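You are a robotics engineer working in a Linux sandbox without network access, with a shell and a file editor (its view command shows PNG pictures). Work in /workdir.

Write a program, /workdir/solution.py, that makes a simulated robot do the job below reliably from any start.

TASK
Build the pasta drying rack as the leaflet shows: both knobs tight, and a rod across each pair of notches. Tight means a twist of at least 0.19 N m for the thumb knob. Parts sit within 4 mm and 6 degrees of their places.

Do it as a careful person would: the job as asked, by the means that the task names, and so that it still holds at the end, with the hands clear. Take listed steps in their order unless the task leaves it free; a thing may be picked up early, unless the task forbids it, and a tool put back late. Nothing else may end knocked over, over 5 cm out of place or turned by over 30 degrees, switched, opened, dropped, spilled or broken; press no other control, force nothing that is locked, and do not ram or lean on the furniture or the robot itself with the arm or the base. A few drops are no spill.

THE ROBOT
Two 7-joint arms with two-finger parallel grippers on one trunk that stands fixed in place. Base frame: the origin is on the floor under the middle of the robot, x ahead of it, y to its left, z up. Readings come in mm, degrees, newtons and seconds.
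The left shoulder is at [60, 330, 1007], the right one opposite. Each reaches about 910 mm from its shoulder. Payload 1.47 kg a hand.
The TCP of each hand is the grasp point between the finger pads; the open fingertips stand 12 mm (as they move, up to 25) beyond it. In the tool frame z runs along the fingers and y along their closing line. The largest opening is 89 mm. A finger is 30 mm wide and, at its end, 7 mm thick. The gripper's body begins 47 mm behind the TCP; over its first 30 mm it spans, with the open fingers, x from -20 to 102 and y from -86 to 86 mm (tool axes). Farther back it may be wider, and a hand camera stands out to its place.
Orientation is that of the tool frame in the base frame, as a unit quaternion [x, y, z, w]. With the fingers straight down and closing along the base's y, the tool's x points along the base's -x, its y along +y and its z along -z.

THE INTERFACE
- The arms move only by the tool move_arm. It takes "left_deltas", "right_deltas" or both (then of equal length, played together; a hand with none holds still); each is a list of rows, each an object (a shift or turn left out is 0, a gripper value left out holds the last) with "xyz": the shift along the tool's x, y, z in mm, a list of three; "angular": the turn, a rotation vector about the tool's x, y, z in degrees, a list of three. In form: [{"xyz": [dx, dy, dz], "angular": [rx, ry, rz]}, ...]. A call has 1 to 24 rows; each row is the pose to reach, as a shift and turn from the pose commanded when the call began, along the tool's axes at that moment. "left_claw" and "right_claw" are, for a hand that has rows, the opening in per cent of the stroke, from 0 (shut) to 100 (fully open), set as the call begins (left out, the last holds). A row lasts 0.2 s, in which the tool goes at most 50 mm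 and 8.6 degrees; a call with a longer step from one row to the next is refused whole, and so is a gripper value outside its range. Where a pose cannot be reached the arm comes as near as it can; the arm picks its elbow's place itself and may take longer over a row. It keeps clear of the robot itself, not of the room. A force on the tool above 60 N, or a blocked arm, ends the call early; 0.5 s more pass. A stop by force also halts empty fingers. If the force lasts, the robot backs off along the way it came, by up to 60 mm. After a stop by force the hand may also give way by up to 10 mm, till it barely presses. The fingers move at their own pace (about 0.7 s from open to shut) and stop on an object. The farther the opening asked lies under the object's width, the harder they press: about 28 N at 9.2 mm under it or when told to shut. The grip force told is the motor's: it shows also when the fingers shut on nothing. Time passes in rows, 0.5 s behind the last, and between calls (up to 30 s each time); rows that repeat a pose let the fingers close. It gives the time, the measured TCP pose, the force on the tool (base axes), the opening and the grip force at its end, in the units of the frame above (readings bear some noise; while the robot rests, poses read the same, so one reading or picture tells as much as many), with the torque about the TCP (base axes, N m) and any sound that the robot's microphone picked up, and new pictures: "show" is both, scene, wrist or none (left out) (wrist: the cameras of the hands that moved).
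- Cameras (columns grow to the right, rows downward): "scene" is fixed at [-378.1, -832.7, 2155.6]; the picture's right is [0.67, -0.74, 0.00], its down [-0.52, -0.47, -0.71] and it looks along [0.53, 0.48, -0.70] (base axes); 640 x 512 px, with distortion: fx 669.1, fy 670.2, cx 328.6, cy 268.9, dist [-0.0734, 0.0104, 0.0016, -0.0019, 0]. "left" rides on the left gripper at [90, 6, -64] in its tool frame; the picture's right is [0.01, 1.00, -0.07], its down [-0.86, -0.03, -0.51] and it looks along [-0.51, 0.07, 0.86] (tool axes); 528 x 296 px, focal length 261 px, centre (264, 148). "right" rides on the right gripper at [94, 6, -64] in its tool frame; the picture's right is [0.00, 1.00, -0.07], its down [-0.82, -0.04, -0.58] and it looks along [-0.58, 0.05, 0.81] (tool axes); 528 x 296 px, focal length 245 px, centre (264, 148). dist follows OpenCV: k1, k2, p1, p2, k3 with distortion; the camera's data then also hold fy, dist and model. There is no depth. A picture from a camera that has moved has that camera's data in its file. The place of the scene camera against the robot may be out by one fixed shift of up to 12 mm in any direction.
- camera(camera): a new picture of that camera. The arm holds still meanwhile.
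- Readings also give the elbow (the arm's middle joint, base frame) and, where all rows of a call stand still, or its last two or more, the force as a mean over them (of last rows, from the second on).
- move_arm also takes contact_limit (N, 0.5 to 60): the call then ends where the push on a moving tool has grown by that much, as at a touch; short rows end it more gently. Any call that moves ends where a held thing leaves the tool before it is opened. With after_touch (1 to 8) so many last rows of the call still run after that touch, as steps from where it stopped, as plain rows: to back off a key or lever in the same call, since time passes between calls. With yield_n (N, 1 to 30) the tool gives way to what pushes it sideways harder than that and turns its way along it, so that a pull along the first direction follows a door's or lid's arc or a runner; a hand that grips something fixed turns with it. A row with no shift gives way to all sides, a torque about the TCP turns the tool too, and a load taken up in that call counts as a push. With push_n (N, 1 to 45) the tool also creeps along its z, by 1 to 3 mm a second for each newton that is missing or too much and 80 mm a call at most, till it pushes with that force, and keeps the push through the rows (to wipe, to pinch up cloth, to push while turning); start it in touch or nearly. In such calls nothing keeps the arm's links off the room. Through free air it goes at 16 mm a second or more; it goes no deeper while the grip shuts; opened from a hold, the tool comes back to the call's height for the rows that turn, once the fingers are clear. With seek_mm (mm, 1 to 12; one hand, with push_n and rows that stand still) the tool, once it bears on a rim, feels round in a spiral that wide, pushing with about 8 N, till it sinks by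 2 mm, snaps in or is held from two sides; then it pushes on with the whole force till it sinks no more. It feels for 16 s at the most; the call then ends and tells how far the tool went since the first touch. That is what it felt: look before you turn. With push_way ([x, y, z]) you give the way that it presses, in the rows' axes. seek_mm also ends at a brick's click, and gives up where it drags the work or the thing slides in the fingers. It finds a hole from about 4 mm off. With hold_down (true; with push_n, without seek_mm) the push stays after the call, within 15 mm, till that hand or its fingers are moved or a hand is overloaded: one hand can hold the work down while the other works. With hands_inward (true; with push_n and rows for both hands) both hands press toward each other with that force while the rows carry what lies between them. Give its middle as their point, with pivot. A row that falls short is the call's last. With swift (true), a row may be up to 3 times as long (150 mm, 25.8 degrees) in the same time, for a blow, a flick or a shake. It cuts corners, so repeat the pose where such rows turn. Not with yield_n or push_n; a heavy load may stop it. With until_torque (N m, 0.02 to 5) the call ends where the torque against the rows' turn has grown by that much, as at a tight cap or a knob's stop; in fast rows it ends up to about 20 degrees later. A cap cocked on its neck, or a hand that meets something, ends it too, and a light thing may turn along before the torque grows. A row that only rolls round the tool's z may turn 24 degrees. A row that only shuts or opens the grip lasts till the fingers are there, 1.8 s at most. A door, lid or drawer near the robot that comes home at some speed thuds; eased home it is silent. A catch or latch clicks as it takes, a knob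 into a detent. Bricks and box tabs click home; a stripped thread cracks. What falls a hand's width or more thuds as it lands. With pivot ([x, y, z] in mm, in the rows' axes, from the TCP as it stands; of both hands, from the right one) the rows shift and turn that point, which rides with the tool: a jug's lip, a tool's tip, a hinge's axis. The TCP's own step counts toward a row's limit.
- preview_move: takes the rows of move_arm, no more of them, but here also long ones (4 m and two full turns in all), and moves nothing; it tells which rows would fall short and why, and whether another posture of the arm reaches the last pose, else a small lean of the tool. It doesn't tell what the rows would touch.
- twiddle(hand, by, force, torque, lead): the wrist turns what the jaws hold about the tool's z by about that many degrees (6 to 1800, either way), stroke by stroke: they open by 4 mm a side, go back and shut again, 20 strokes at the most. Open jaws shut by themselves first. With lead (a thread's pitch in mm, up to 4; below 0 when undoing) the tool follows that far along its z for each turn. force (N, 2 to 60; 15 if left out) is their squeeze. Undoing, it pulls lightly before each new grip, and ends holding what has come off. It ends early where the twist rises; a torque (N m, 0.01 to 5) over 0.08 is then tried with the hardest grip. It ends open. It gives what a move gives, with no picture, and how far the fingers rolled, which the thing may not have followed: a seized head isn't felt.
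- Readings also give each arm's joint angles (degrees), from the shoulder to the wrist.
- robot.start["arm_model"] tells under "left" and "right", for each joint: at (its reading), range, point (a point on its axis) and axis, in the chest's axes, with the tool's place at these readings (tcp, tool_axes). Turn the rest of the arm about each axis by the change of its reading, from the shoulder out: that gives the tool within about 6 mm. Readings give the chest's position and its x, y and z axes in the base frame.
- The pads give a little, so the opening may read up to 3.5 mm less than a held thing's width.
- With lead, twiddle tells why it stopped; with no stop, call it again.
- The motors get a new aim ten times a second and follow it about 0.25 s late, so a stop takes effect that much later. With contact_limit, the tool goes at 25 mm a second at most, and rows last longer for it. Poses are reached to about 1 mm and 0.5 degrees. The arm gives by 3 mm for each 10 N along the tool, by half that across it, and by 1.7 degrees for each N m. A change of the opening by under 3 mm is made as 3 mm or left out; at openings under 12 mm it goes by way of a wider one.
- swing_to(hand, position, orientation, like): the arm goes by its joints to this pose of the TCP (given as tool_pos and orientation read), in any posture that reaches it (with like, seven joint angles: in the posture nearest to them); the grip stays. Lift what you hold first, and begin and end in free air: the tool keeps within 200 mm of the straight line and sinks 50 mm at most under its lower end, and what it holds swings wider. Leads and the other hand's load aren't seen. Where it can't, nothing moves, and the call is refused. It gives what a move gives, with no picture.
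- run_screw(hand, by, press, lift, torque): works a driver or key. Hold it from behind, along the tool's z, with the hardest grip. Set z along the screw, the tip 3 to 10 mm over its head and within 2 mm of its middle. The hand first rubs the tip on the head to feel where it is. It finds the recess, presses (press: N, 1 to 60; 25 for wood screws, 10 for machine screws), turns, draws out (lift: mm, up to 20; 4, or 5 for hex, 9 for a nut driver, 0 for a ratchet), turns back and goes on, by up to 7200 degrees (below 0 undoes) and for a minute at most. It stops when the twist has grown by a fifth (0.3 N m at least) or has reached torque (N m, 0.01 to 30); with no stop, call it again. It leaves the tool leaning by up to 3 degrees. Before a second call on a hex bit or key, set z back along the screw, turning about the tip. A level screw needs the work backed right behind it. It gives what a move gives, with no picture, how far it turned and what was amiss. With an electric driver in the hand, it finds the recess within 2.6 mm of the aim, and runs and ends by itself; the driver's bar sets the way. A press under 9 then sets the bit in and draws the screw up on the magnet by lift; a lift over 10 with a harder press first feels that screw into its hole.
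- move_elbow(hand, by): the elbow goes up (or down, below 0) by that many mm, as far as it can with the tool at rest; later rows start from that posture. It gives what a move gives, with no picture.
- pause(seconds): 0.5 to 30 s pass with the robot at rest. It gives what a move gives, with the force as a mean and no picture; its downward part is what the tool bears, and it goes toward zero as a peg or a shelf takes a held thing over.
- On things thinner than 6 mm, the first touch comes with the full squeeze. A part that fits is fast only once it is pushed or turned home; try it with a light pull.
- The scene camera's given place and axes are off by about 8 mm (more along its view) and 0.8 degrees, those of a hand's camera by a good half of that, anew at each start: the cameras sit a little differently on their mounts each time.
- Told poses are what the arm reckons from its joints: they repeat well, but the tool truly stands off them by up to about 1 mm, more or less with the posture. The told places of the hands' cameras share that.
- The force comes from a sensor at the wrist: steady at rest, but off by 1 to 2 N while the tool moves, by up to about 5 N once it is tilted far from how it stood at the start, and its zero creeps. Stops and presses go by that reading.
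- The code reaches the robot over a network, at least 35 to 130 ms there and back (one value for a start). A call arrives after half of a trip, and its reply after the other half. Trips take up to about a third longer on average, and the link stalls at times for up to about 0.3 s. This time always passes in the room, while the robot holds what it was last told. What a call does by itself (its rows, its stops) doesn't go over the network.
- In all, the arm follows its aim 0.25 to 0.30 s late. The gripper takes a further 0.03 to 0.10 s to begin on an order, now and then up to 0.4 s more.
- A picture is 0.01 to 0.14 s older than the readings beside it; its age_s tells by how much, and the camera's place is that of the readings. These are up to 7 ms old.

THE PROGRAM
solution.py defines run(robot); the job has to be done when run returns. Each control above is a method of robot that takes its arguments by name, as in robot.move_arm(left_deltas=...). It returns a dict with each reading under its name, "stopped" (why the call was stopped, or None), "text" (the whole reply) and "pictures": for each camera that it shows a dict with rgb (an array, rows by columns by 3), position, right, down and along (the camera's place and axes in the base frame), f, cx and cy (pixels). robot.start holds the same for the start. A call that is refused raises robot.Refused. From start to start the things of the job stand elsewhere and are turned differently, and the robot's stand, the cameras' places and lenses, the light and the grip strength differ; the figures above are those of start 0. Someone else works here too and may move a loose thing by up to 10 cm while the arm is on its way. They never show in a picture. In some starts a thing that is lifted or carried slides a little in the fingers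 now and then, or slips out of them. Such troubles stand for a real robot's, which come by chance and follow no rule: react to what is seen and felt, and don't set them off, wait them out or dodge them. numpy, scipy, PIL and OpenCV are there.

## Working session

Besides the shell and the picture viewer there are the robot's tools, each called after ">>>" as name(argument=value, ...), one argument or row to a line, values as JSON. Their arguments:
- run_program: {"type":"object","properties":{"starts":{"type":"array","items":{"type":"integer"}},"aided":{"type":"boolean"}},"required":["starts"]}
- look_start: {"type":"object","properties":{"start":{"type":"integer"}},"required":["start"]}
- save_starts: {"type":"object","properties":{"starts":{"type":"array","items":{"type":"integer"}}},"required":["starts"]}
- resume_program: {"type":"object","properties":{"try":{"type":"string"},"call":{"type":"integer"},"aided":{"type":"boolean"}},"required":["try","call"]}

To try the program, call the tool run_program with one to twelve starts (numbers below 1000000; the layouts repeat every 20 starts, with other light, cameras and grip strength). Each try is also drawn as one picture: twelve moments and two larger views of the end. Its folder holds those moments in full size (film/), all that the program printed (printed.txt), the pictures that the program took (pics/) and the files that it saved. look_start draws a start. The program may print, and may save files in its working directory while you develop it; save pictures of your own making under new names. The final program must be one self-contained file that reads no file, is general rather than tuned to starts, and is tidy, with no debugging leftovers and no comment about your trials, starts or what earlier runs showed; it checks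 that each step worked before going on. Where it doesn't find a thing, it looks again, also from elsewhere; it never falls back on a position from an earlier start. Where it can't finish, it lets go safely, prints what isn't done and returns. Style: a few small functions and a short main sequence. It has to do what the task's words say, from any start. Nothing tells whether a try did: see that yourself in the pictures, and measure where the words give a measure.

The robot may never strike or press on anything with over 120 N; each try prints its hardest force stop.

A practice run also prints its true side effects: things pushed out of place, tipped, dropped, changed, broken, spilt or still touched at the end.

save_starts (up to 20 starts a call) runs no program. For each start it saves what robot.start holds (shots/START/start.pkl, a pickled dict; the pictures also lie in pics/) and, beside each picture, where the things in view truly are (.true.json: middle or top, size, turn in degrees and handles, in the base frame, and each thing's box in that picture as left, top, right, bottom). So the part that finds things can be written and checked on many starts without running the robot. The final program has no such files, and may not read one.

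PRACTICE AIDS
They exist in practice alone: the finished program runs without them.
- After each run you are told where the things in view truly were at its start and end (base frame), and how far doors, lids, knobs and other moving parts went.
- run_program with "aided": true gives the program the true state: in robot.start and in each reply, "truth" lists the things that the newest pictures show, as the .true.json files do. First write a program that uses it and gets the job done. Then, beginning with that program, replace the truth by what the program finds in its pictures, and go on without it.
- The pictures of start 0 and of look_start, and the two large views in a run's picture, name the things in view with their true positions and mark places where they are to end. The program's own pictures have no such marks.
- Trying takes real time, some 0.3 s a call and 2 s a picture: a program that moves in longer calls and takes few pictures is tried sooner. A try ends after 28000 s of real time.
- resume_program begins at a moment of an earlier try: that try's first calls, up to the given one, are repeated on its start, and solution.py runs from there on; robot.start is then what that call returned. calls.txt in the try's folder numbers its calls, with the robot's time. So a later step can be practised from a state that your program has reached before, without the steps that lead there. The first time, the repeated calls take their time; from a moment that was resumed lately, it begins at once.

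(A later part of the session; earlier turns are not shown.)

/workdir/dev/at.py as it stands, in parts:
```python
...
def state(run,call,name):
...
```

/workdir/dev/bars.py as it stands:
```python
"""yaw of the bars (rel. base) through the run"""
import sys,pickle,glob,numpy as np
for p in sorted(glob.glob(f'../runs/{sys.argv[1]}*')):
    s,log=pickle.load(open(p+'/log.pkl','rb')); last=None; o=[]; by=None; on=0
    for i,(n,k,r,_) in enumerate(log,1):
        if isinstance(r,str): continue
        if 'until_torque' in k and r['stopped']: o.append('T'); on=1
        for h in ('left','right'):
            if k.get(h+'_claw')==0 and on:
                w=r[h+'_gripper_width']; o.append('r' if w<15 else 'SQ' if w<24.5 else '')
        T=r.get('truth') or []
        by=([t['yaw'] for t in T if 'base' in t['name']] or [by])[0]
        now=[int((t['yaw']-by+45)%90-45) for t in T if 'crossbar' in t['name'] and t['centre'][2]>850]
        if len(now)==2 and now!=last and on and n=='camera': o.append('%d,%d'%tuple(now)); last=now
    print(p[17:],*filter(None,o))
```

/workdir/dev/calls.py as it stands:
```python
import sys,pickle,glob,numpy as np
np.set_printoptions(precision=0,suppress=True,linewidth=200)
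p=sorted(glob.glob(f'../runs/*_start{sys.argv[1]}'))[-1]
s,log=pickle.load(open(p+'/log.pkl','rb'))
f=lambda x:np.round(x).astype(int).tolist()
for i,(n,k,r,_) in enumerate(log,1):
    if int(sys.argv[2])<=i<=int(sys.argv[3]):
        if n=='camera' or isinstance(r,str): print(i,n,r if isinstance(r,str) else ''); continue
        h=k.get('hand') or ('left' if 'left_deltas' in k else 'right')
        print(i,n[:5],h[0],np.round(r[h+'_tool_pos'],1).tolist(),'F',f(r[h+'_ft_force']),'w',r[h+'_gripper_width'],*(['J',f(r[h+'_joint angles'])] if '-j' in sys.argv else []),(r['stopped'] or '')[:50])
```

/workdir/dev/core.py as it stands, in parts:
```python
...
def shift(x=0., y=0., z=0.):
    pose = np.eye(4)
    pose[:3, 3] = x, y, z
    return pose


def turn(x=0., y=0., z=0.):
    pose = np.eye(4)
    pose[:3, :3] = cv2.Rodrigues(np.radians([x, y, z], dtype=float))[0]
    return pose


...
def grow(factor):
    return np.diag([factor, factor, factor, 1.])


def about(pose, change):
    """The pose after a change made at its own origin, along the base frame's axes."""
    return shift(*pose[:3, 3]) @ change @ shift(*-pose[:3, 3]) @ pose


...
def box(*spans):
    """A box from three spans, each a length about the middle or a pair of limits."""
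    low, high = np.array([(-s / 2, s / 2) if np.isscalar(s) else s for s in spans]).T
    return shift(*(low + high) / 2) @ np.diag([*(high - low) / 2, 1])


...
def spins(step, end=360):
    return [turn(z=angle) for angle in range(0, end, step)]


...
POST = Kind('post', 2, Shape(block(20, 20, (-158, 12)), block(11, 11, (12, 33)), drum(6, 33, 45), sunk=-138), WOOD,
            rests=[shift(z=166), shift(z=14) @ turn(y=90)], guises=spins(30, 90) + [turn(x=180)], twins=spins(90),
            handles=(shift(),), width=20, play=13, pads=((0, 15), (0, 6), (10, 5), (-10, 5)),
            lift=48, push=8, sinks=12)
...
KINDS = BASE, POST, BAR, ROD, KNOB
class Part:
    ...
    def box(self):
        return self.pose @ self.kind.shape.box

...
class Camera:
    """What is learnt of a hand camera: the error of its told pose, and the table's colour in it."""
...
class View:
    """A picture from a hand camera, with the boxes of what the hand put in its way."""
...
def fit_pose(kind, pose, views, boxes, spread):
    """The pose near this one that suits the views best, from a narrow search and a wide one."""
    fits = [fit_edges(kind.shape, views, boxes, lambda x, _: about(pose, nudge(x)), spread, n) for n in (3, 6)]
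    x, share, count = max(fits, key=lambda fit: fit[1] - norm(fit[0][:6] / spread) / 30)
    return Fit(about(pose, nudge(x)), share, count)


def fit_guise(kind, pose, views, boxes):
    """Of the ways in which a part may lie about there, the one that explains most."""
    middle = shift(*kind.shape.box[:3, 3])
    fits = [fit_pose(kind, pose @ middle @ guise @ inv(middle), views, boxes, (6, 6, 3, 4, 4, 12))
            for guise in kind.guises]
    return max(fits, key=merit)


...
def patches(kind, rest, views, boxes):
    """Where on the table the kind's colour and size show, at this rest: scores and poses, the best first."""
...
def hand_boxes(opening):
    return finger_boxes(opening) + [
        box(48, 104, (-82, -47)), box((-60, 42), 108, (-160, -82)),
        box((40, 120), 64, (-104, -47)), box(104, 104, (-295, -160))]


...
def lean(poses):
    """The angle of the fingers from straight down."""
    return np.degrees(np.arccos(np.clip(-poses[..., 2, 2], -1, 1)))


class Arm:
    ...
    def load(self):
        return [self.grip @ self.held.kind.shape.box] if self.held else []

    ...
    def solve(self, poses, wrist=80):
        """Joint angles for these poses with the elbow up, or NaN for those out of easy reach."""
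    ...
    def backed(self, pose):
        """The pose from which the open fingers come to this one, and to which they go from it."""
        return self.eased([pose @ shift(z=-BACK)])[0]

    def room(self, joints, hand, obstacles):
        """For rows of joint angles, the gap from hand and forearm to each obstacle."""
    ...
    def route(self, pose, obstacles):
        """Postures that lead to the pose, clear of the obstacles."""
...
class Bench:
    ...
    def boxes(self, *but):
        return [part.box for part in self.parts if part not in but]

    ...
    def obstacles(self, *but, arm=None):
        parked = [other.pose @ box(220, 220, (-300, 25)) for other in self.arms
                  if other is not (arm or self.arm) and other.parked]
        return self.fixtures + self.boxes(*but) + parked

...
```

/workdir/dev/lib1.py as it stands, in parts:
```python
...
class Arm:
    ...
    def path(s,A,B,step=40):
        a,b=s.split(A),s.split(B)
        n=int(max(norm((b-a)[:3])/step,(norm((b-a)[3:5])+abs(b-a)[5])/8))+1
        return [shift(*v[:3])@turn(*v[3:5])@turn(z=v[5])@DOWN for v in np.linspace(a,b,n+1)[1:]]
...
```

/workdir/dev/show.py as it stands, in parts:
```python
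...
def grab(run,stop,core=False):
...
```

```bash
cd /workdir/dev && sed -n '331,$p' p3_job.py; cat drop.py; cat harness.py; cat build.sh
```

```text
    hand = hand_boxes(part.kind.width * bench.size + part.kind.play)
    obstacles = bench.obstacles(part, arm=arm) + [underlay(bench, part.kind, pose)]
    tools = (pose @ part.kind.twins)[:, None] @ holds
    costs = np.full(tools.shape[:2], np.inf)
    free = (lean(tools) < 100) & (distance(pose, shift(*arm.pivots[0])) < 900)
    free[free] = gaps(tools[free][:, None] @ hand, obstacles).min(1) > 1.2
    if free.any():
        at = tools[free]
        joints = arm.solve(np.concatenate([at, shift(z=lift) @ at]))
        room = np.min([*np.split(arm.room(joints, hand, obstacles), 2),
                       *(gaps((at @ shift(z=-z))[:, None] @ hand, obstacles) for z in (BACK / 2, BACK))], 0)
        roofed = np.min([gaps((shift(z=z) @ at)[:, None] @ hand, obstacles) for z in (100, 150, 200)], (0, 2)) < 15
        joints = joints.reshape(2, -1, 7)
        spare = np.minimum(joints - JOINT_LIMITS[:, 0], JOINT_LIMITS[:, 1] - joints)[..., 3:].min((0, 2))
        cost = (lean(at) + abs(joints[0, :, 6]) / 15 + abs(joints[0, :, 0]) + (60 / room.clip(5)).sum(1)
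                + 60 / spare.clip(1) + 40 * roofed + bench.doubts(len(at)))
        costs[free] = np.where((room.min(1) > 1) & (np.ptp(joints, axis=0).max(1) < 40) & (spare > 3), cost, np.inf)
    return costs.min(0), tools[costs.argmin(0), np.arange(len(holds))]


def plan_grasp(bench, part, stops):
    """How to take the part so that it can go to the first of these poses, by way of the others if
    need be. Gives the arm, the hold, the tool's pose and the number of the stop to go to, or None."""
    holds, hold_costs = holds_on(part.kind, part.kind.handles, bench.size)
    rated = [[rate_holds(bench, arm, part, pose, holds, part.kind.lift) for arm in bench.arms]
             for pose in (part.pose, *stops)]
    costs = np.array([[cost for cost, _ in row] for row in rated])
    moves = costs[:, None] + costs + hold_costs + [[100 if arm is bench.arm else 120] for arm in bench.arms]
    chain = shortest_chain(np.nan_to_num(moves.min((2, 3)), posinf=0))
    if not chain:
        return None
    arm, hold = np.unravel_index(moves[0, chain[1]].argmin(), costs.shape[1:])
    return bench.arms[arm], holds[hold], rated[0][arm][1][hold], chain[1] - 1


def lay_bys(bench, kind):
    """Poses in which a knob can be laid down, to be taken anew."""
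    ways = [shift(z=14), shift(z=7) @ DOWN] + [shift(z=22) @ spin @ turn(x=90) for spin in spins(45)]
    poses = [spot @ way for spot in bench.spots for way in ways if kind is KNOB]
    return [pose for pose in poses if gaps([pose @ kind.shape.box], bench.boxes()).min() > 10]


# ---------------------------------------------------------------- handling

TWISTS = .26, .26, .24, .22, .21  # N m, for a knob that has to take 0.19; the lesser ones for where something slips


def still_there(bench, part, views):
    """Measures a part from over its handle. From there, a rod's ends show too poorly to go by."""
    before = part.pose
    share = bench.measure(part, views)
    along = (inv(part.pose) @ before)[0, 3] * (part.kind is ROD)
    part.pose = part.pose @ shift(x=along)
    return share > SURE and abs(along) < 18


def reach_for(bench, part, hold):
    """Brings the open fingers round the part, seeing on the way that it is still there."""
    arm, play = bench.arm, part.kind.play
    roomy = gaps(part.pose @ hold @ hand_boxes(part.width + 2 * play), bench.obstacles(part)).min() > 1
    arm.open_to(part.width + (2 if roomy else 1) * play)
    bench.travel(arm.backed(part.pose @ hold))
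    views = [arm.picture()]
    there = still_there(bench, part, views)
    if there:
        arm.move(arm.backed(part.pose @ hold @ shift(z=8)))
        if not arm.move(part.pose @ hold, step=4, contact_limit=6):
            arm.move(arm.aim @ shift(z=-2))
        there = still_there(bench, part, views + [arm.picture()])
        if there and distance(arm.pose, part.pose @ hold) < 7:
            return
        arm.move(arm.backed(arm.aim))
    bench.forget(part)
    raise Setback(f'the fingers do not get round a {part.kind.name}' if there else
                  f'a {part.kind.name} is no longer where it was')


def let_go(arm, part):
    arm.held = None
    arm.open_to(part.width + part.kind.play)
    arm.move(arm.backed(arm.aim), step=12)


def pick(bench, part, hold):
    arm = bench.arm
    reach_for(bench, part, hold)
    arm.open_to(0)
    off = inv(arm.pose) @ part.pose @ hold
    arm.held, arm.hold, arm.slip = part, hold, shift(off[0, 3], 0, off[2, 3]) @ turn(y=rotvec(off)[1])
    bench.forget(part)
    if not (arm.gripping and arm.move(shift(z=part.kind.lift) @ arm.aim, step=10) and arm.gripping):
        raise Setback(f'a {part.kind.name} did not come up')


def see_slip(arm, view):
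    """Measures how the part lies in the fingers now. How far it has slid down is left to touch."""
    def slipped(x):
        return about(arm.grip, shift(x[0], 0, x[1]) @ turn(y=x[2]))

    fits = [fit_edges(arm.held.kind.shape, [view], [],
                      lambda x, _: shift(z=x[3] - slide) @ arm.pose @ shift(y=x[4]) @ turn(x=x[5]) @ slipped(x),
                      (.7, .7, 2, 4, 1, 1), 8) for slide in (0, 6, 12)]
    x, share, _ = max(fits, key=lambda fit: min(fit[1], PLAIN))
    if share > GONE:
        arm.slip = slipped(x) @ arm.hold


def touch_down(arm, pose):
    """Lowers the held part over that pose till it bears; gives its height above the pose then."""
    arm.move(shift(z=arm.aim[2, 3] - pose[2, 3]) @ pose)
    arm.move(shift(z=-6) @ pose, step=3, contact_limit=arm.held.kind.push)
    if not arm.gripping:
        raise Setback(f'a {arm.held.kind.name} slipped out')
    return arm.pose[2, 3] - pose[2, 3]


def set_in(arm, pose):
    """Lowers the held part into its seat, and tells whether it went in.

    Unless it plainly does, it touches the rim beside the seat, and feels about till it sinks under that.
    """
    def aside(radius, angle):
        return shift(*apply(turn(z=angle), pose[:3, 1])[:2] * radius) @ pose

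    kind = arm.held.kind
    if kind is not KNOB and touch_down(arm, pose) < 5:
        return True
    arm.move(shift(z=kind.lift) @ pose, step=10)
    rim = touch_down(arm, aside(7.5, 0))
    for radius, angle in ((0, 0), *product((1.8, 3.6), (0, 180, 90, 270, 45, 225, 135, 315))):
        arm.move(shift(z=4) @ arm.aim)
        if touch_down(arm, aside(radius, angle)) < rim - kind.sinks:
            return True
    return False


def place(bench, pose, seat=None):
    """Puts the held part at that pose, which is the seat's if one is given, and lets go of it."""
    arm, part = bench.arm, bench.arm.held
    (cost,), (tool,) = rate_holds(bench, arm, part, pose, arm.hold[None], part.kind.lift)
    if np.isinf(cost):
        raise Setback(f'the place of a {part.kind.name} is out of reach')
    twin = inv(pose) @ tool @ inv(arm.hold)
    bench.travel(shift(z=part.kind.lift) @ tool)
    view = arm.picture()
    see_slip(arm, view)
    if seat and not bench.rack_in_place(view):
        arm.move(arm.backed(arm.aim))
        bench.inspect()
        if distance(seat.entry, pose) > 3:
            raise Setback('the rack is no longer where it was')
        bench.travel(shift(z=part.kind.lift) @ tool)
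    pose = (seat.entry if seat else pose) @ twin
    goal = rigid(pose @ inv(arm.grip))
    if not seat and part.kind is not POST:
        touch_down(arm, goal)
    elif not set_in(arm, goal) and seat:
        arm.move(shift(z=part.kind.lift) @ goal)
        bench.inspect()
        raise Setback(f'a {part.kind.name} does not go in')
    part.pose = pose
    bench.parts.append(part)
    let_go(arm, part)
    return part


def put_back(bench):
    if bench.arm.held:
        place(bench, bench.arm.held.pose)


def fetch(bench, kind, spares, goal):
    """Takes up one of the parts for that pose. If it can't go there in one hold, it is laid down in a better way."""
    spares = sorted(spares, key=lambda part: (
        distance(part.pose, goal) > 40, round(part.aligned(goal)[2, 2]), distance(part.pose, goal)))
    for part, stops in product(spares, ([goal], [goal, *lay_bys(bench, kind)])):
        if plan := plan_grasp(bench, part, stops):
            break
    else:
        raise Setback(f'there is no {kind.name} that can be taken')
    arm, hold, tool, stop = plan
    if arm is not bench.arm:
        bench.use(arm)
        bench.inspect()
    part.pose = tool @ inv(hold)
    if part.kind is ROD:
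        bench.measure(part, bench.look_across(part.pose, 210))
    pick(bench, part, hold)
    if stop:
        bench.forget(place(bench, stops[stop]))


def square(bench, seat):
    """Squeezes a crossbar, beside the knob, square to the base, if it has turned within its play."""
    arm, bar = bench.arm, seat.part
    if abs(rotvec(inv(seat.pose) @ bar.aligned(seat.pose))[2]) < .8:
        return
    holds, hold_costs = holds_on(BAR, BAR.handles[1:2], bench.size)
    costs, tools = rate_holds(bench, arm, bar, seat.pose, holds, 0)
    if np.isfinite(costs.min()):
        tool = tools[(costs + hold_costs).argmin()]
        arm.open_to(bar.width + 2 * BAR.play)
        bench.travel(arm.backed(tool))
        if arm.move(tool, step=4, contact_limit=3):
            arm.open_to(0)
        let_go(arm, bar)
        bench.inspect()


def tighten(bench, seat):
    """Gives the knob a run of turns. It is tight once it stops at the torque, down on its crossbar."""
    knob = seat.part
    knob.pose = shift(*knob.pose[:3, 3]) @ grow(bench.size)
    hold = grow(1 / bench.size) @ DOWN @ shift(z=-18)
    for arm in sorted(bench.arms, key=lambda arm: arm is not bench.arm):
        (cost,), (tool,) = rate_holds(bench, arm, knob, knob.pose, hold[None], 0)
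        if np.isfinite(cost):
            break
    else:
        raise Setback('a knob is out of reach')
    bench.use(arm)
    knob.pose = tool @ inv(hold)
    reach_for(bench, knob, hold)
    arm.move(shift(*knob.pose[:3, 3] - (tool @ inv(hold))[:3, 3]) @ tool)
    at_torque = arm.screw(TWISTS)
    knob.pose[2, 3] = (arm.pose @ inv(hold))[2, 3]
    let_go(arm, knob)
    if at_torque:
        bench.inspect()
        seat.loose = knob.pose[2, 3] - seat.pose[2, 3] > 3
        square(bench, seat.bearers[0])


# ---------------------------------------------------------------- the job

def turn_knobs(bench):
    """Lays a knob that is upside down on its side, while there is most room. Tells whether there is none."""
    put_back(bench)
    bench.search(KNOB)
    upturned = [knob for knob in bench.spares(KNOB) if knob.pose[2, 2] < -.5]
    if upturned:
        fetch(bench, KNOB, upturned, bench.rack[0].pose @ shift(z=216))
    return not upturned


def mount(bench, kind):
    """Takes the next step on the first seat of this kind that isn't done, or tells that all are."""
    seat = next((seat for seat in bench.seats if seat.kind is kind and not seat.done), None)
    if not seat:
        return True
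    if seat.part:
        tighten(bench, seat)
    elif bench.arm.held:
        bench.inspect(place(bench, seat.entry, seat))
    else:
        bench.search(kind)
        if not seat.part:
            fetch(bench, kind, bench.spares(kind), seat.entry)
    if seat.done:
        bench.setbacks = 0
    return False


def withdraw(bench):
    put_back(bench)
    bench.use(None)
    return True


def persist(bench, step, *details):
    """Repeats the step till it tells that it is through, unless there are too many setbacks in a row."""
    bench.setbacks = 0
    for _ in range(80):
        arm = bench.arm
        try:
            if arm.held and not arm.gripping:
                bench.last_seen[arm.held.kind] = shift(*(arm.pose @ arm.grip - arm.held.pose)[:2, 3]) @ arm.held.pose
                let_go(arm, arm.held)
            if step(bench, *details):
                return True
        except (Setback, arm.robot.Refused) as setback:
            print(f'Setback: {setback}.')
            bench.setbacks += 1
            if bench.setbacks > 6:
                break
    return False


def run(robot):
    bench = Bench(robot)
    built = persist(bench, explore) and persist(bench, mount, POST)
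    if built:
        persist(bench, turn_knobs)
        built = all(persist(bench, mount, kind) for kind in (BAR, KNOB, ROD))
    if not persist(bench, withdraw):
        print('Not done: the hands are not clear.')
    undone = ', '.join(seat.kind.name for seat in bench.seats if not seat.done)
    print('The rack is built.' if built else f"Not done: {undone or 'the whole rack'}.")

# ---- drop injection
_travel = Arm.travel; _rng = None; _done = {}
def _drop_travel(arm, pose, obstacles):
    global _rng
    if _rng is None: _rng = np.random.default_rng(int(arm.robot.start['pictures']['left']['rgb'].sum()))
    if arm.held and _done.get(arm.held.kind, 0) < 1 and _rng.random() < (.7 if arm.held.kind is not ROD else .35):
        chain = arm.route(pose, obstacles)
        if chain is not None:
            _done[arm.held.kind] = _done.get(arm.held.kind, 0) + 1
            u = _rng.uniform(.1, 1) * (len(chain) - 1); i = min(int(u), len(chain) - 2); end = chain[i] + (chain[i + 1] - chain[i]) * (u - i)
            route = arm.route; arm.route = lambda *a: np.r_[chain[:i + 1], [end]]
            _travel(arm, arm.forward(end[None])[0][0], obstacles); del arm.route
            arm.open_to(arm.held.width + 4); arm.open_to(0)
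            raise Setback(f'DROP {arm.held.kind.name} {len(arm.robot.log)}')
    return _travel(arm, pose, obstacles)
Arm.travel = _drop_travel


# ---- dev harness
import pickle as _pk, time as _tm, traceback as _tb
np.set_printoptions(precision=1, suppress=True, linewidth=200)
class _Rec:
    def __init__(s, r):
        s.r, s.start, s.Refused, s.log = r, r.start, r.Refused, []
    def __getattr__(s, name):
        def call(**kw):
            try: rep = getattr(s.r, name)(**kw)
            except s.Refused as e:
                s.log.append((name, kw, str(e), '')); raise
            s.log.append((name, kw, rep, ''))
            return rep
        return call
_run = run
def run(robot):
    rec = _Rec(robot); t0 = _tm.process_time()
    try: _run(rec)
    except Exception: print(_tb.format_exc()[-500:])
    finally: _pk.dump((robot.start, rec.log), open('log.pkl', 'wb'))
cd /workdir/dev; cat p1_vision.py p2_arm.py p3_job.py > core.py
if [ "$1" = final ]; then cp core.py ../solution.py; else cat core.py harness.py > ../solution.py; fi
```

```bash
cd /workdir/dev && sh build.sh && python chk.py 021 2>&1 | tail -40; python bars.py 021 2>&1 | tail -20; ls ../runs | tail -8; cat at.py; sed -n 1,40p replay.py
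```

```text
021_start19 base moved 0mm 0d | post 0.8mm 0d |sbar 1.3mm 1d |knob 0.8mm 0d | rod 1.7mm 1d
021_start30 base moved 0mm -1d | post 1.1mm 1d |sbar 0.9mm 0d |knob 0.9mm 0d | rod 2.2mm 0d
021_start37 base moved 0mm 0d | post 1.0mm 0d |sbar 178.6mm 0d |knob 356.9mm 0d | rod 452.0mm 36d
021_start43 base moved 0mm 0d | post 176.9mm 2d |sbar 432.0mm 34d |knob 337.0mm 0d | rod 432.9mm 37d
021_start46 base moved 0mm 0d | post 0.9mm 0d |sbar 1.2mm 0d |knob 201.5mm 180d | rod 517.3mm 4d
021_start51 base moved 0mm 0d | post 0.4mm 2d |sbar 1.5mm 0d |knob 172.0mm 0d | rod 407.8mm 10d
19 T 2,0 SQ 0,0 0,-3 T 0,2 SQ 0,-1 r r 0,0 r 0,-1 r 0,0 -1,-1 r r r r r
30 T -2,0 SQ 0,0 0,-3 T SQ 0,0 r r r r r r r r r
37
43
46
51 T -1,0 SQ 0,0
020_start28
020_start33
021_start19
021_start30
021_start37
021_start43
021_start46
021_start51
"""state(run, call, method): replays to the first call of a Bench method at or after that call; returns M, bench, args (cached as plain data)"""
import replay,sys,pickle,os,numpy as np,core
def state(run,call,name):
    f=f'hand/at_{run}_{call}_{name}.st'
    if not os.path.exists(f):
        M,R=replay.load(run); M.print=lambda *a:0; replay.lo=1e9; o=M.Bench if hasattr(M.Bench,name) else M; g=getattr(o,name)
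        def h(b,*a,**k):
            if R.i>=call:
                pass
                for kind in M.KINDS: kind.tag=kind.name
                class P(pickle.Pickler):
                    def persistent_id(s,x): return x.name if isinstance(x,M.Kind) else "robot" if x is R else None
                P(open(f,'wb')).dump((b,a,R.truth)); raise replay.Done()
            return g(b,*a,**k)
        setattr(o,name,h)
        try: M.run(R)
        except replay.Done: pass
    sys.modules['sol']=core
    class U(pickle.Unpickler):
        def persistent_load(s,n): return ([k for k in core.KINDS if k.name==n]+[None])[0]
    return U(open(f,'rb')).load()
"""replay.py RUN [from [to]] [-c (use core.py)] [-v]: replays a log through the program and prints what it believed."""
import sys,pickle,types,glob,numpy as np
np.set_printoptions(precision=1,suppress=True,linewidth=200)
NAMES={'base':'base','post':'rack post','crossbar':'crossbar','knob':'thumb knob','rod':'drying rod'}
class Done(BaseException): pass
def load(run,core=False):
    path=sorted(glob.glob(f'../runs/{run}' if '_' in run else f'../runs/*_start{run}'))[-1]
    src=open('core.py' if core else path+'/solution.py').read(); src=src.split('# ---- dev harness')[0]+''.join(open(path+'/solution.py').read().split('# ---- drop injection')[1:]).replace('len(arm.robot.log)','')
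    M=types.ModuleType('sol'); sys.modules['sol']=M; exec(compile(src,'core.py' if core else path+'/solution.py','exec'),M.__dict__)
    start,log=pickle.load(open(path+'/log.pkl','rb'))
    class Robot:
        class Refused(Exception): pass
        i=0; truth=None; stop=None
        def __getattr__(s,name):
            def call(**kw):
                if s.i>=len(log) or s.i==s.stop: raise Done('end')
                n,k,rep,_=log[s.i]
                if n!=name: raise Done(f'diverged at {s.i}: {name} for {n}')
                s.i+=1
                if isinstance(rep,str):
                    if not any(isinstance(l[2],str) for l in log[s.i-6:s.i-1]): say('REFUSED',rep[:20])
                    raise s.Refused(rep)
                if rep.get('truth'): s.truth=rep['truth']
                if rep.get('stopped') and 'contact_limit' not in kw: say('STOP',name,rep['stopped'])
                if name=='twiddle': say('twiddle',[l for l in rep['text'].split('\n') if 'roll' in l or 'stopped' in l])
                for l in rep.get('text','').split('\n'):
                    if 'sound' in l or 'out of reach' in l or 'heard' in l: say('TEXT',l[:150])
                return rep
            return call
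    R=Robot(); R.start=start; R.log=log; R.path=path
    global robot; robot=R
    return M,R
lo,hi=0,1e9
def say(*a):
    if lo<=robot.i<=hi: print(robot.i,*a)
def true_of(kind,pose):
    c=(pose@kind.shape.box)[:3,3]
    ts=[t for t in robot.truth or [] if NAMES[kind.name] in t['name']]
    return min(ts,key=lambda t:np.linalg.norm(c-t['centre'])) if ts else None
def err(kind,pose):
```

```bash
cd /workdir/dev && cat ../runs/021_start43/printed.txt | head -20; time python replay.py 021_start43 -vv 2>&1 | tail -60 | cut -c1-200
```

```text
Setback: DROP post 162.
Setback: there is no post that can be taken.
Setback: there is no post that can be taken.
Setback: there is no post that can be taken.
Setback: there is no post that can be taken.
Setback: there is no post that can be taken.
Setback: there is no post that can be taken.
Setback: there is no post that can be taken.
Not done: post, crossbar, crossbar, knob, knob, rod, rod, rod, rod, rod, rod.
Traceback (most recent call last):
  File "/workdir/dev/replay.py", line 103, in <module>
    play(a[0],int(a[2]) if len(a)>2 else None,'-c' in sys.argv,('-v' in sys.argv)+2*('-vv' in sys.argv))
    ~~~~^^^^^^^^^^^^^^^^^^^^^^^^^^^^^^^^^^^^^^^^^^^^^^^^^^^^^^^^^^^^^^^^^^^^^^^^^^^^^^^^^^^^^^^^^^^^^^^^
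  File "/workdir/dev/replay.py", line 95, in play
    M,R=load(run,core); R.stop=stop; hook(M,verbose)
        ~~~~^^^^^^^^^^
  File "/workdir/dev/replay.py", line 9, in load
    M=types.ModuleType('sol'); sys.modules['sol']=M; exec(compile(src,'core.py' if core else path+'/solution.py','exec'),M.__dict__)
                                                          ~~~~~~~^^^^^^^^^^^^^^^^^^^^^^^^^^^^^^^^^^^^^^^^^^^^^^^^^^^^^^^
  File "../runs/021_start43/solution.py", line 1295
    return call
               ^
SyntaxError: f-string: valid expression required before '}'
real	0m0.113s
user	0m0.187s
sys	0m0.008s
```

```bash
cd /workdir/dev && ls ../runs/021_start43 ../runs/021_start43/film; cat show.py
```

```text
../runs/021_start43:
calls.txt
film
film.png
log.pkl
pics
printed.txt
solution.py

../runs/021_start43/film:
00_0s.png
01_35s.png
02_72s.png
03_112s.png
04_192s.png
05_305s.png
06_467s.png
07_644s.png
08_841s.png
09_985s.png
10_1149s.png
11_1318s.png
import replay,sys,cv2,numpy as np
def grab(run,stop,core=False):
    M,R=replay.load(run,core); R.stop=stop; replay.lo=1e9; replay.hook(M,0); V={}
    g=M.Arm.picture
    def pic(a):
        v=g(a); v.i=R.i; v.truth=R.truth; b=getattr(M,'bench',None)
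        v.parts=[(p.kind,p.pose.copy(),b.screens(p)) for p in b.parts] if b else []
        if a.held: v.parts.append((a.held.kind,a.pose@a.grip,[]))
        V[R.i]=v; return v
    M.Arm.picture=pic
    try: M.run(R)
    except (replay.Done,R.Refused): pass
    return M,V
def drawn(M,v,k=2,parts=None):
    im=cv2.resize(v.image.clip(0,255).astype(np.uint8),None,fx=k,fy=k,interpolation=cv2.INTER_CUBIC)
    for kind,pose,scr in (v.parts if parts is None else parts):
        tc=M.inv(v.pose)@pose; p=kind.shape.outline(M.inv(tc)[:3,3])[0]
        h=M.hidden(v.pose[:3,3],M.apply(pose,p),M.box_faces(v.screens+scr))
        for (x,y) in (v.pixels(M.apply(tc,p[~h]))+.5)*k-.5:
            if abs(x)<5000 and abs(y)<5000: cv2.circle(im,(round(x),round(y)),0 if k<2 else 1,(255,0,0),-1)
    cv2.putText(im,str(getattr(v,'i','')),(4,16),0,.6,(255,255,0),2)
    return im
def tile(ims,cols=2,out='a.png'):
    while len(ims)%cols: ims.append(ims[0]*0)
    cv2.imwrite(out,np.vstack([np.hstack(ims[i:i+cols]) for i in range(0,len(ims),cols)])[...,::-1])
if __name__=='__main__':
    ids=[int(x) for x in sys.argv[2:] if x[0]!='-']; M,V=grab(sys.argv[1],max(ids),'-c' in sys.argv)
    ids=[max(j for j in V if j<=i) for i in ids]
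    tile([drawn(M,V[i],2 if len(ids)==1 else 1.25) for i in ids],min(2,len(ids)))
```

```bash
cd /workdir/dev && sed -i "s/replace('len(arm.robot.log)','')/replace('len(arm.robot.log)','0')/" replay.py && time python replay.py 021_start43 155 300 -vv 2>&1 | tail -50 | cut -c1-170
```

```text
156 post 2v 0.92/319 d0.8 e[-0.1  0.5  1. ] y-98 t0
162 >> Setback: DROP post 0.
182 admit post False 0.40/382 e[ 5.9  7.5 -6.1] y46 t102
188 admit post False 0.34/487 e[67.3 71.3 88.3] y46 t102
188 admit post False 0.36/483 e[188.6 200.2  87.5] y46 t102
188 base 2v 0.94/339 d0.4 e[0.6 0.6 1.4] y-134 t0 | post 2v 0.34/487 d0.8 e[67.3 71.3 88.3] y46 t102 | post 2v 0.36/483 d0.6 e[188.6 200.2  87.5] y46 t102
218 admit post False 0.48/545 e[ 2.   2.4 -2.3] y46 t102
237 admit post False 0.53/614 e[ 6.1 11.6  1.1] y46 t102
246 admit post False 0.38/487 e[69.  70.3 87.7] y46 t102
246 admit post False 0.32/483 e[187.6 199.9  87.6] y46 t102
246 base 2v 0.94/339 d0.0 e[0.6 0.6 1.4] y-134 t0 | post 2v 0.38/487 d3.5 e[69.  70.3 87.7] y46 t102 | post 2v 0.32/483 d0.5 e[187.6 199.9  87.6] y46 t102
246 pick post left [519.6 428.3 907.3] e[-0.4  0.5 -0.5] y86 t0
250 post 1v 0.90/187 d0.5 e[-0.8  0.2 -0.8] y86 t0
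253 post 2v 0.92/318 d0.2 e[-1.1  0.1 -0.6] y86 t0
258 base 1v 0.81/157 d0.6 e[0.7 1.1 1.4] y-134 t0
266 set_in post left lean1 slip [-0.5 -0.  -0.1] 0.5 e[-0.5 -0.3 -0.5] y47 t1 pecks [35.  35.  -2.2]
272 admit post False 0.87/255 e[1.  0.9 1.7] y46 t0
272 admit post False 0.33/483 e[121.8 129.1   1.7] y46 t0
272 base 2v 0.93/324 d0.1 e[0.6 0.4 1.4] y-134 t0 | post 2v 0.87/487 d1.0 e[0.3 1.  1.6] y46 t0 | post 2v 0.87/255 d1.0 e[1.  0.9 1.7] y46 t0 | post 2v 0.33/483 d0.3 e[12
272 seat 1 post True [-0.8 -0.5 -0. ] [-0.3 -0.3 -0.7]
285 admit post False 0.29/483 e[121.8 129.1   1.9] y46 t0
285 base 2v 0.93/324 d0.1 e[0.7 0.4 1.4] y-134 t0 | post 2v 0.86/487 d0.3 e[0.5 0.9 1.6] y46 t0 | post 2v 0.29/483 d0.4 e[121.8 129.1   1.9] y46 t0
285 seat 1 post True [-1.  -0.2 -0. ] [-0.4 -0.4 -0.5]
300 end
real	2m23.472s
user	2m22.013s
sys	0m1.017s
```

```bash
cd /workdir/dev && python show.py 021_start43 166 178 180 182
```

```text
(no output)
```

View /workdir/dev/a.png

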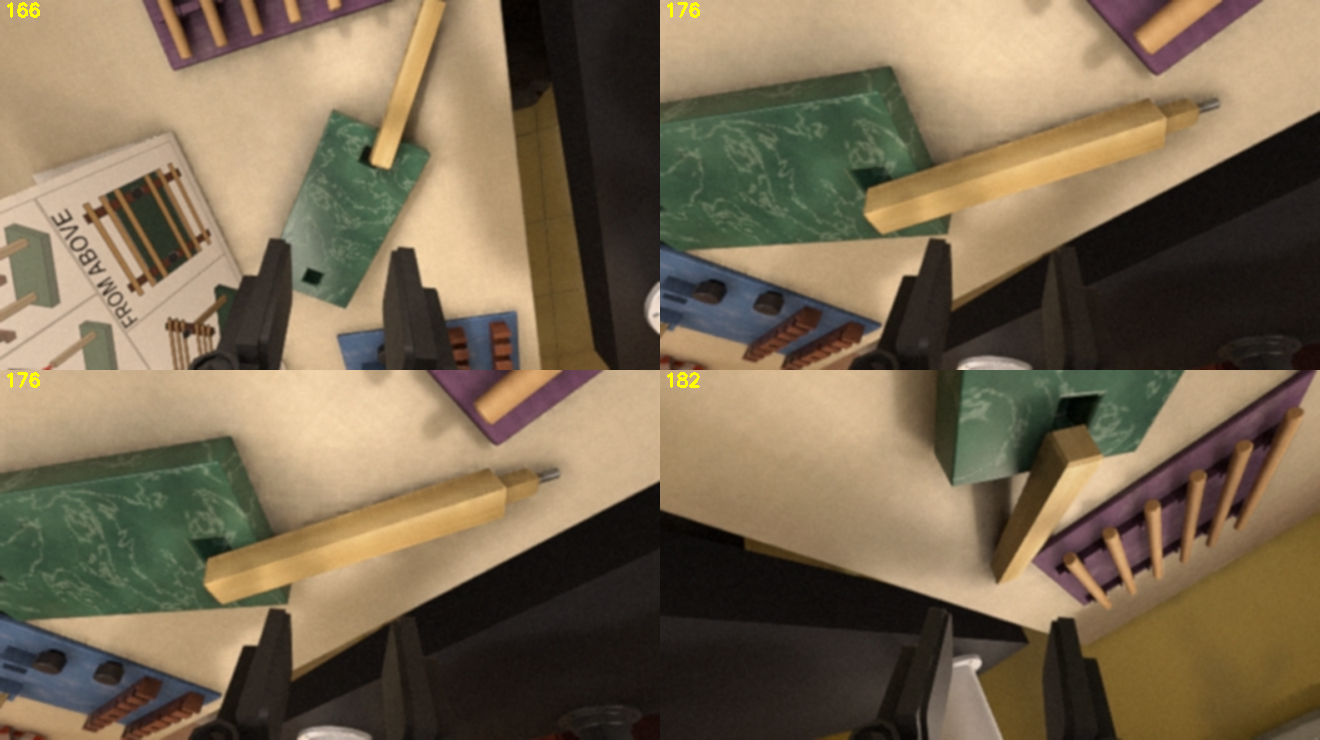

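```bash
cd /workdir/dev && cat > t43.py <<'E'
import show,pickle,numpy as np,core,os,sys,time
from core import *
f='hand/v43.pk'
if not os.path.exists(f):
    M,V=show.grab('021_start43',183)
    out={i:dict(image=v.image,size=v.size,lens=v.lens,told=v.pose,screens=v.screens,grey=v.camera.grey,truth=v.truth,parts=[(k.name,p) for k,p,_ in v.parts]) for i,v in V.items() if i>160}
    pickle.dump(out,open(f,'wb'))
D=pickle.load(open(f,'rb'))
def mk(d):
    v=View.__new__(View); v.__dict__.update(d); v.camera=Camera(); v.camera.grey=d['grey']; return v
V={i:mk(d) for i,d in D.items()}; print(list(V))
K={k.name:k for k in KINDS}
ids=sorted(V); v=V[ids[-1]]; boxes=[p@K[n].shape.box for n,p in v.parts]; base=v.parts[0][1]; table=shift(z=base[2,3])@grow(norm(base[:3,0]))
far=[V[i] for i in ids[:3]]; close=[V[i] for i in ids[3:]]
found=patches(POST,table@POST.rests[1],far,boxes[1:])
print([(round(float(s),2),p[:3,3]) for s,p in found[:3]])
pose=found[0][1]
for vs in (far,close,far+close):
    fit=fit_guise(POST,pose,vs,boxes); print(fit.share,fit.count,(fit.pose@POST.shape.box)[:3,3],fit.pose[:3,2])
    t=time.time()
    for rnd in range(2):
        mid=fit.pose@shift(*POST.shape.box[:3,3])
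        fit=max([fit]+[fit_pose(POST,about(mid,shift(z=8)@sp@turn(x=10)@sp.T)@inv(mid)@fit.pose,vs,boxes,(6,6,6,6,6,12)) for sp in spins(60)],key=merit)
        print('  ',fit.share,fit.count,(fit.pose@POST.shape.box)[:3,3],fit.pose[:3,2],time.time()-t)
print([t for t in v.truth if 'post' in t['name']][0])
E
python t43.py
```

```text
[166, 169, 171, 174, 176, 182]Traceback (most recent call last):
  File "/workdir/dev/t43.py", line 13, in <module>
    ids=sorted(V); v=V[ids[-1]]; boxes=[p@K[n].shape.box for n,p in v.parts]; base=v.parts[0][1]; table=shift(z=base[2,3])@grow(norm(base[:3,0]))
                                                                                   ~~~~~~~^^^
IndexError: list index out of range
```

```bash
cd /workdir/dev && sed -n '40,$p' replay.py | cut -c1-220; sed -i "s/^ids=sorted(V).*/import at; b,_,_=at.state('021_start43',162,'search'); ids=sorted(V); v=V[ids[-1]]; boxes=b.boxes(); table=b.table/" t43.py && python t43.py
```

```text
def err(kind,pose):
    t=true_of(kind,pose); c=(pose@kind.shape.box)[:3,3]
    return f"e{c-t['centre']} y{t['yaw']:.0f} t{t['tilt']}" if t else f"@{c}"
def hook(M,verbose):
    M.print=lambda *a:say('>>',*a)
    def wrap(o,name,f):
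        if hasattr(o,name):
            g=getattr(o,name); setattr(o,name,lambda *a,**k:f(g,*a,**k))
    st={'rev':0,'out':[]}
    def flush():
        if st['out']: say(' | '.join(st['out']))
        st['out']=[]
    def refit(g,b,part,views,*a,**k):
        f=g(b,part,views,*a,**k); kind=part.kind; d=M.distance(f.pose,part.pose)
        if f.count and (verbose>1 or verbose and kind.name in('rod','crossbar') and not st.get('hover') or not st.get('hover') and (f.share<.66 or d>3)):
            st['out'].append(f"{kind.name[:4]} {len(views)}v {f.share:.2f}/{f.count} d{d:.1f} {err(kind,f.pose)}")
        if not st['rev']: flush()
        return f
    wrap(M.Bench,'refit',refit)
    def rip(g,b,*a):
        st['hover']=1; r=g(b,*a); st['hover']=0
        if not r: say('rack not in place')
        return r
    wrap(M.Bench,'rack_in_place',rip)
    def admit(g,b,kind,fit):
        n=len(b.parts); g(b,kind,fit); r=len(b.parts)>n
        if (verbose or st.get('built')) and (r or verbose>1): say('admit',kind.name,bool(r),f'{fit.share:.2f}/{fit.count}',err(kind,fit.pose))
        return r
    wrap(M.Bench,'admit',admit)
    def build(g,b): st['built']=1; M.bench=b; return g(b)
    wrap(M,'build',build)
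    def check(g,b,*a):
        before=[s.part for s in b.seats]; st['rev']=1; r=g(b,*a); st['rev']=0; flush()
        for i,s in enumerate(b.seats):
            if s.bearers and s.ready and (s.part is not before[i] or verbose>1 or not s.part):
                near=[p for p in b.parts if p.kind is s.kind and M.distance(p.pose,s.pose)<15]
                for p in near:
                    e=M.inv(M.rigid(s.pose))@p.aligned(s.pose); say('seat',i,s.kind.name,bool(s.part),e[:3,3],M.rotvec(e))
        return r
    wrap(M.Bench,'inspect',check)
    def td(g,arm,pose,*a):
        h=g(arm,pose,*a); st.setdefault('td',[]).append(round(h,1)); return h
    wrap(M,'touch_down',td)
    def si(g,arm,*a,**k):
        st['td']=[]; name=arm.held.kind.name; s=(arm.slip[:3,3],M.rotvec(arm.slip)[1].round(1),err(arm.held.kind,arm.pose@arm.grip))
        try: return g(arm,*a,**k)
        finally: say('set_in',name,arm.side,'lean%.0f'%M.lean(arm.pose),'slip',*s,'pecks',np.array(st['td']))
    wrap(M,'set_in',si)
    def pick(g,b,part,*a):
        if verbose or lo: say('pick',part.kind.name,b.arm.side,part.pose[:3,3],err(part.kind,part.pose))
        return g(b,part,*a)
    wrap(M,'pick',pick)
def play(run,stop=None,core=False,verbose=0,quiet=False):
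    global lo
    if quiet: lo=1e9
    M,R=load(run,core); R.stop=stop; hook(M,verbose)
    try: M.run(R)
    except Done as e: say(e)
    except R.Refused: say('refused at top')
    return M,R
if __name__=='__main__':
    a=[x for x in sys.argv[1:] if x[0]!='-']
    if len(a)>1: lo=int(a[1])
    play(a[0],int(a[2]) if len(a)>2 else None,'-c' in sys.argv,('-v' in sys.argv)+2*('-vv' in sys.argv))
[166, 169, 171, 174, 176, 182]
[(0.72, array([370.3, -32.4, 759.4])), (0.28, array([255.7, 382.5, 759.4])), (0.26, array([265.8, 352.9, 759.4]))]
0.9548693586698337 421 [335.6 -81.8 768.7] [-0.6 -0.8 -0.1]
   0.975609756097561 410 [332.7 -85.6 768.4] [-0.6 -0.8 -0.2] 0.1855781078338623
   0.9779951100244498 409 [331.3 -87.3 767.3] [-0.6 -0.8 -0.2] 0.3709433078765869
0.39528795811518325 382 [337.9 -81.5 761.9] [0.6 0.8 0. ]
   0.7884297520661157 605 [335.9 -83.4 769.4] [0.6 0.8 0.2] 0.20219087600708008
   0.7884297520661157 605 [335.9 -83.4 769.4] [0.6 0.8 0.2] 0.41273951530456543
0.577259475218659 686 [337.2 -77.3 759.6] [ 0.6  0.8 -0. ]
   0.7398843930635838 1211 [339.5 -78.6 770.6] [0.6 0.8 0.2] 0.39380550384521484
   0.7398843930635838 1211 [339.5 -78.6 770.6] [0.6 0.8 0.2] 0.8311398029327393
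{'name': 'rack post', 'centre': [520.0, 428.0, 852.0], 'size': [20.0, 20.0, 199.0], 'yaw': 86.0, 'tilt': 0, 'foot_top_z': [753.0, 952.0]}
```

```bash
cd /workdir/dev && cat > carry.py <<'E'
import pickle,glob,sys,numpy as np
for d in sorted(sum([glob.glob(f'../runs/{p}*') for p in sys.argv[1:]],[])):
    start,log=pickle.load(open(d+'/log.pkl','rb')); out=[]; cur=None; prev=start
    for n,k,rep,_ in log:
        if isinstance(rep,str) or 'left_tool_pos' not in rep: continue
        h=[s for s in('left','right') if rep[s+'_grasp_force']>10 and 8<rep[s+'_gripper_width']<30]
        if h:
            p=np.array(rep[h[0]+'_tool_pos'])
            if cur is None: cur=dict(w=rep[h[0]+'_gripper_width'],P=[p],t=rep['t'],sw=0,ts=0)
            cur['P'].append(p)
            if n=='swing_to': cur['sw']+=1; cur['ts']+=rep['t']-prev['t']
        elif cur:
            P=np.array(cur['P'])
            if cur['sw']:
                w=cur['w']; nm='r' if w<14 else 'p' if w<19.5 and len(out)<2 else 'k' if w>24 else 'b'
                out.append(f"{nm}{min(P[0,0],P[-1,0])-P[:,0].min():.0f}/{P[:,2].max()-max(P[0,2],P[-1,2]):.0f}/{cur['ts']:.0f}s/{rep['t']-cur['t']:.0f}")
            cur=None
        prev=rep
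    print(d[8:],' '.join(out),'T',round(prev['t']))
E
python carry.py 019 020
```

```text
019_start10 p1/41/2s/12 p1/41/3s/11 b0/82/5s/15 b35/132/5s/15 k8/71/6s/17 k0/79/5s/16 r1/110/5s/13 r1/34/4s/11 r92/65/4s/12 r0/110/6s/15 r0/64/4s/12 r1/113/5s/14 T 1128
019_start11 p1/43/4s/13 p1/40/3s/11 b0/70/4s/14 b0/83/4s/15 k1/77/5s/16 k6/79/6s/17 r56/183/6s/13 r48/182/6s/13 r45/183/5s/13 r1/34/6s/14 r42/183/5s/13 r0/182/6s/14 T 1201
019_start12 b79/232/79s/571 T 784
019_start20 b0/118/5s/14 b0/38/1s/10 b0/115/6s/16 b0/56/5s/14 k6/58/5s/16 k1/63/6s/17 r59/185/7s/14 r136/183/7s/16 r0/34/1s/9 r129/185/6s/14 r69/100/7s/14 r0/100/8s/15 r37/185/6s/41 T 1293
019_start28 b1/40/2s/10 b1/42/3s/13 k1/29/5s/12 k1/57/5s/12 b0/132/7s/16 b19/132/6s/15 T 965
019_start4 b0/40/2s/24 b0/43/4s/12 b0/132/6s/15 b36/126/6s/15 k2/75/4s/14 k2/66/5s/16 r49/108/6s/14 r1/33/4s/12 r0/107/4s/12 r0/107/8s/15 r27/66/4s/12 r0/70/7s/15 T 1179
019_start5 p1/42/4s/12 p0/65/4s/13 b0/67/5s/15 b26/80/5s/14 k6/110/7s/18 k6/77/6s/18 r42/184/6s/13 r95/182/6s/14 r79/184/6s/14 r0/34/5s/13 r0/109/7s/15 r112/184/6s/14 T 1136
019_start6 p0/39/2s/14 p0/42/4s/12 b0/131/6s/15 b31/133/6s/15 k1/71/5s/16 k26/67/4s/15 r47/184/4s/12 r1/34/4s/12 r40/114/5s/13 r61/182/6s/14 r0/65/4s/12 r1/183/7s/15 T 1192
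020_start12 b0/50/4s/13 b0/50/1s/10 b0/51/5s/15 b0/81/4s/13 k1/59/5s/16 k1/60/6s/18 r1/95/5s/13 r27/114/7s/16 r1/94/6s/14 r0/92/6s/15 r0/94/6s/15 r1/94/6s/15 T 1072
020_start14 p0/49/1s/11 p0/49/2s/12 b0/132/5s/14 b1/82/6s/16 k4/109/4s/16 k0/85/5s/16 r66/185/5s/13 r0/64/5s/13 r123/275/5s/13 r0/39/5s/13 r0/118/7s/16 r0/45/5s/13 T 1038
020_start15 b1/50/3s/11 b0/51/4s/13 b0/133/6s/15 b0/131/7s/16 k2/54/6s/18 k0/108/6s/17 r34/100/5s/13 r97/64/6s/14 r106/64/5s/13 r130/155/8s/16 r2/32/4s/12 r0/101/6s/14 T 1234
020_start16 b1/50/2s/11 b0/50/4s/14 b0/83/4s/14 b72/80/4s/14 k2/59/5s/16 k0/58/4s/16 r23/93/6s/15 r0/93/6s/15 r1/93/6s/15 r70/99/7s/16 r32/62/4s/12 r0/64/6s/15 T 1195
020_start17 b1/49/2s/11 b1/53/3s/14 b0/55/6s/16 b43/82/4s/13 k7/71/4s/15 k7/29/4s/15 r0/51/6s/15 r0/35/5s/13 r0/104/5s/13 r0/103/5s/13 r1/103/5s/13 r1/103/6s/14 T 1103
020_start19  T 619
020_start28 b0/50/1s/11 b1/54/4s/14 k1/60/6s/13 k1/56/5s/12 b0/133/7s/16 b19/132/6s/16 k76/74/6s/17 k151/69/6s/18 r47/273/5s/14 r0/183/4s/12 r0/183/4s/12 r52/275/5s/14 r10/64/4s/12 r50/184/7s/16 T 1224
020_start33 b1/52/4s/23 b0/52/3s/13 b0/107/6s/15 b1/81/5s/14 k0/57/4s/16 r1/114/5s/13 r1/98/6s/14 r0/87/7s/15 r42/88/5s/14 r1/104/7s/16 r2/95/8s/17 T 1229
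```

```bash
cd /workdir/dev && cat ../runs/021_start46/printed.txt | head; tail -3 ../runs/021_start46/calls.txt | cut -c1-150; cat ../runs/021_start51/printed.txt | uniq -c; tail -2 ../runs/021_start51/calls.txt | cut -c1-150
```

```text
Setback: DROP post 113.
Setback: a crossbar did not come up.
Setback: DROP crossbar 197.
Setback: DROP knob 263.
Setback: the left arm finds no clear way.
Setback: the left arm finds no clear way.
Setback: the left arm finds no clear way.
Setback: the left arm finds no clear way.
Setback: the left arm finds no clear way.
Setback: the left arm finds no clear way.
293 647.5 s swing_to
294 679.1 s move_arm
295 680.2 s swing_to
      1 Setback: DROP post 139.
      1 Setback: DROP crossbar 209.
      1 Setback: DROP knob 254.
      1 Setback: there is no knob that can be taken.
      1 Setback: a knob is no longer where it was.
      1 Setback: there is no knob that can be taken.
      1 Setback: a knob is no longer where it was.
      1 Setback: there is no knob that can be taken.
      1 Setback: a knob is no longer where it was.
      1 Setback: there is no knob that can be taken.
      7 Setback: the right arm finds no clear way.
      1 Not done: the hands are not clear.
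      1 Not done: knob, rod, rod, rod, rod, rod, rod.
1149 2195.2 s camera
1150 2201.5 s swing_to
```

```bash
cd /workdir/dev && python calls.py 46 264 296 | cut -c1-160 | tail -22; cat > t46.py <<'E'
import at,core,numpy as np
from core import *
b,(part,hold),truth=at.state('021_start46',265,'reach_for')
arm=b.arm; tool=part.pose@hold; print(part.pose[:3,2:].T,tool[:3,2:].T,lean(tool)); bk=arm.backed(tool); print(bk[:3,2:].T)
obs=b.obstacles(); names=['table','leaf','h1','h2']+[p.kind.name for p in b.parts]+['arm']
for op in (arm.opening,38,48):
  j=arm.solve([bk]); r=arm.room(j,hand_boxes(op),obs)[0]; print(op,j,[(n,round(x)) for n,x in zip(names,r) if x<25])
print([(p.kind.name,p.pose[:3,3]) for p in b.rack])
print(arm.route(bk,obs))
E
python t46.py
```

```text
274 swing l [483.1, -32.9, 998.7] F [0, -1, 0] w 36.0 
275 camera 
276 swing l [510.2, 31.0, 995.8] F [0, -1, 0] w 36.0 
277 swing l [525.7, 123.8, 1002.4] F [0, -2, 0] w 36.0 
278 swing l [526.0, 124.1, 971.5] F [0, -2, 0] w 36.0 
279 camera 
280 swing l [552.3, 177.0, 976.5] F [0, -1, 0] w 36.0 
281 swing l [555.5, 219.7, 998.2] F [0, 0, 0] w 36.0 
282 camera 
283 move_ l [555.4, 219.3, 998.2] F [0, 0, 0] w 46.0 
284 swing l [444.3, 380.8, 1086.7] F [0, -1, 0] w 46.0 
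285 swing l [280.0, 462.2, 1126.9] F [0, 0, 0] w 46.0 
286 move_ l [280.1, 462.2, 1126.9] F [0, 0, 0] w 46.0 
287 swing l [280.0, 462.2, 1126.8] F [0, 0, 0] w 46.0 
288 move_ l [280.0, 462.2, 1126.9] F [0, 0, 0] w 46.0 
289 swing l [279.9, 462.3, 1126.8] F [0, 0, 0] w 46.0 
290 move_ l [280.0, 462.2, 1126.9] F [0, 0, 0] w 46.0 
291 swing l [280.0, 462.2, 1126.9] F [0, 0, 0] w 46.0 
292 move_ l [280.0, 462.3, 1126.8] F [0, 0, 0] w 46.0 
293 swing l [280.0, 462.3, 1126.8] F [0, 0, 0] w 46.0 
294 move_ l [280.0, 462.3, 1126.9] F [0, 0, 0] w 46.0 
295 swing l [280.0, 462.1, 1126.9] F [0, 0, 0] w 46.0 
[[ -0.    0.   -0.9]
 [565.1  80.6 778. ]] [[  0.1   0.9  -0.5]
 [563.   67.6 799.9]] 60.23139546598307
[[  0.2   0.8  -0.5]
 [553.1   7.7 834.6]]
36.0 [[ 50.8  66.8   0.   47.1 -43.6 106.5 136.5]] [('crossbar', 19)]
38 [[ 50.8  66.8   0.   47.1 -43.6 106.5 136.5]] [('crossbar', 19)]
48 [[ 50.8  66.8   0.   47.1 -43.6 106.5 136.5]] [('crossbar', 19)]
[('base', array([532.2, 103.2, 745.8])), ('post', array([616.9, 112.9, 902.4])), ('post', array([448.3,  92.8, 902.9])), ('crossbar', array([616.9, 112.6, 925.3])), ('crossbar', array([447.8,  92.5, 925.8]))]
None
```

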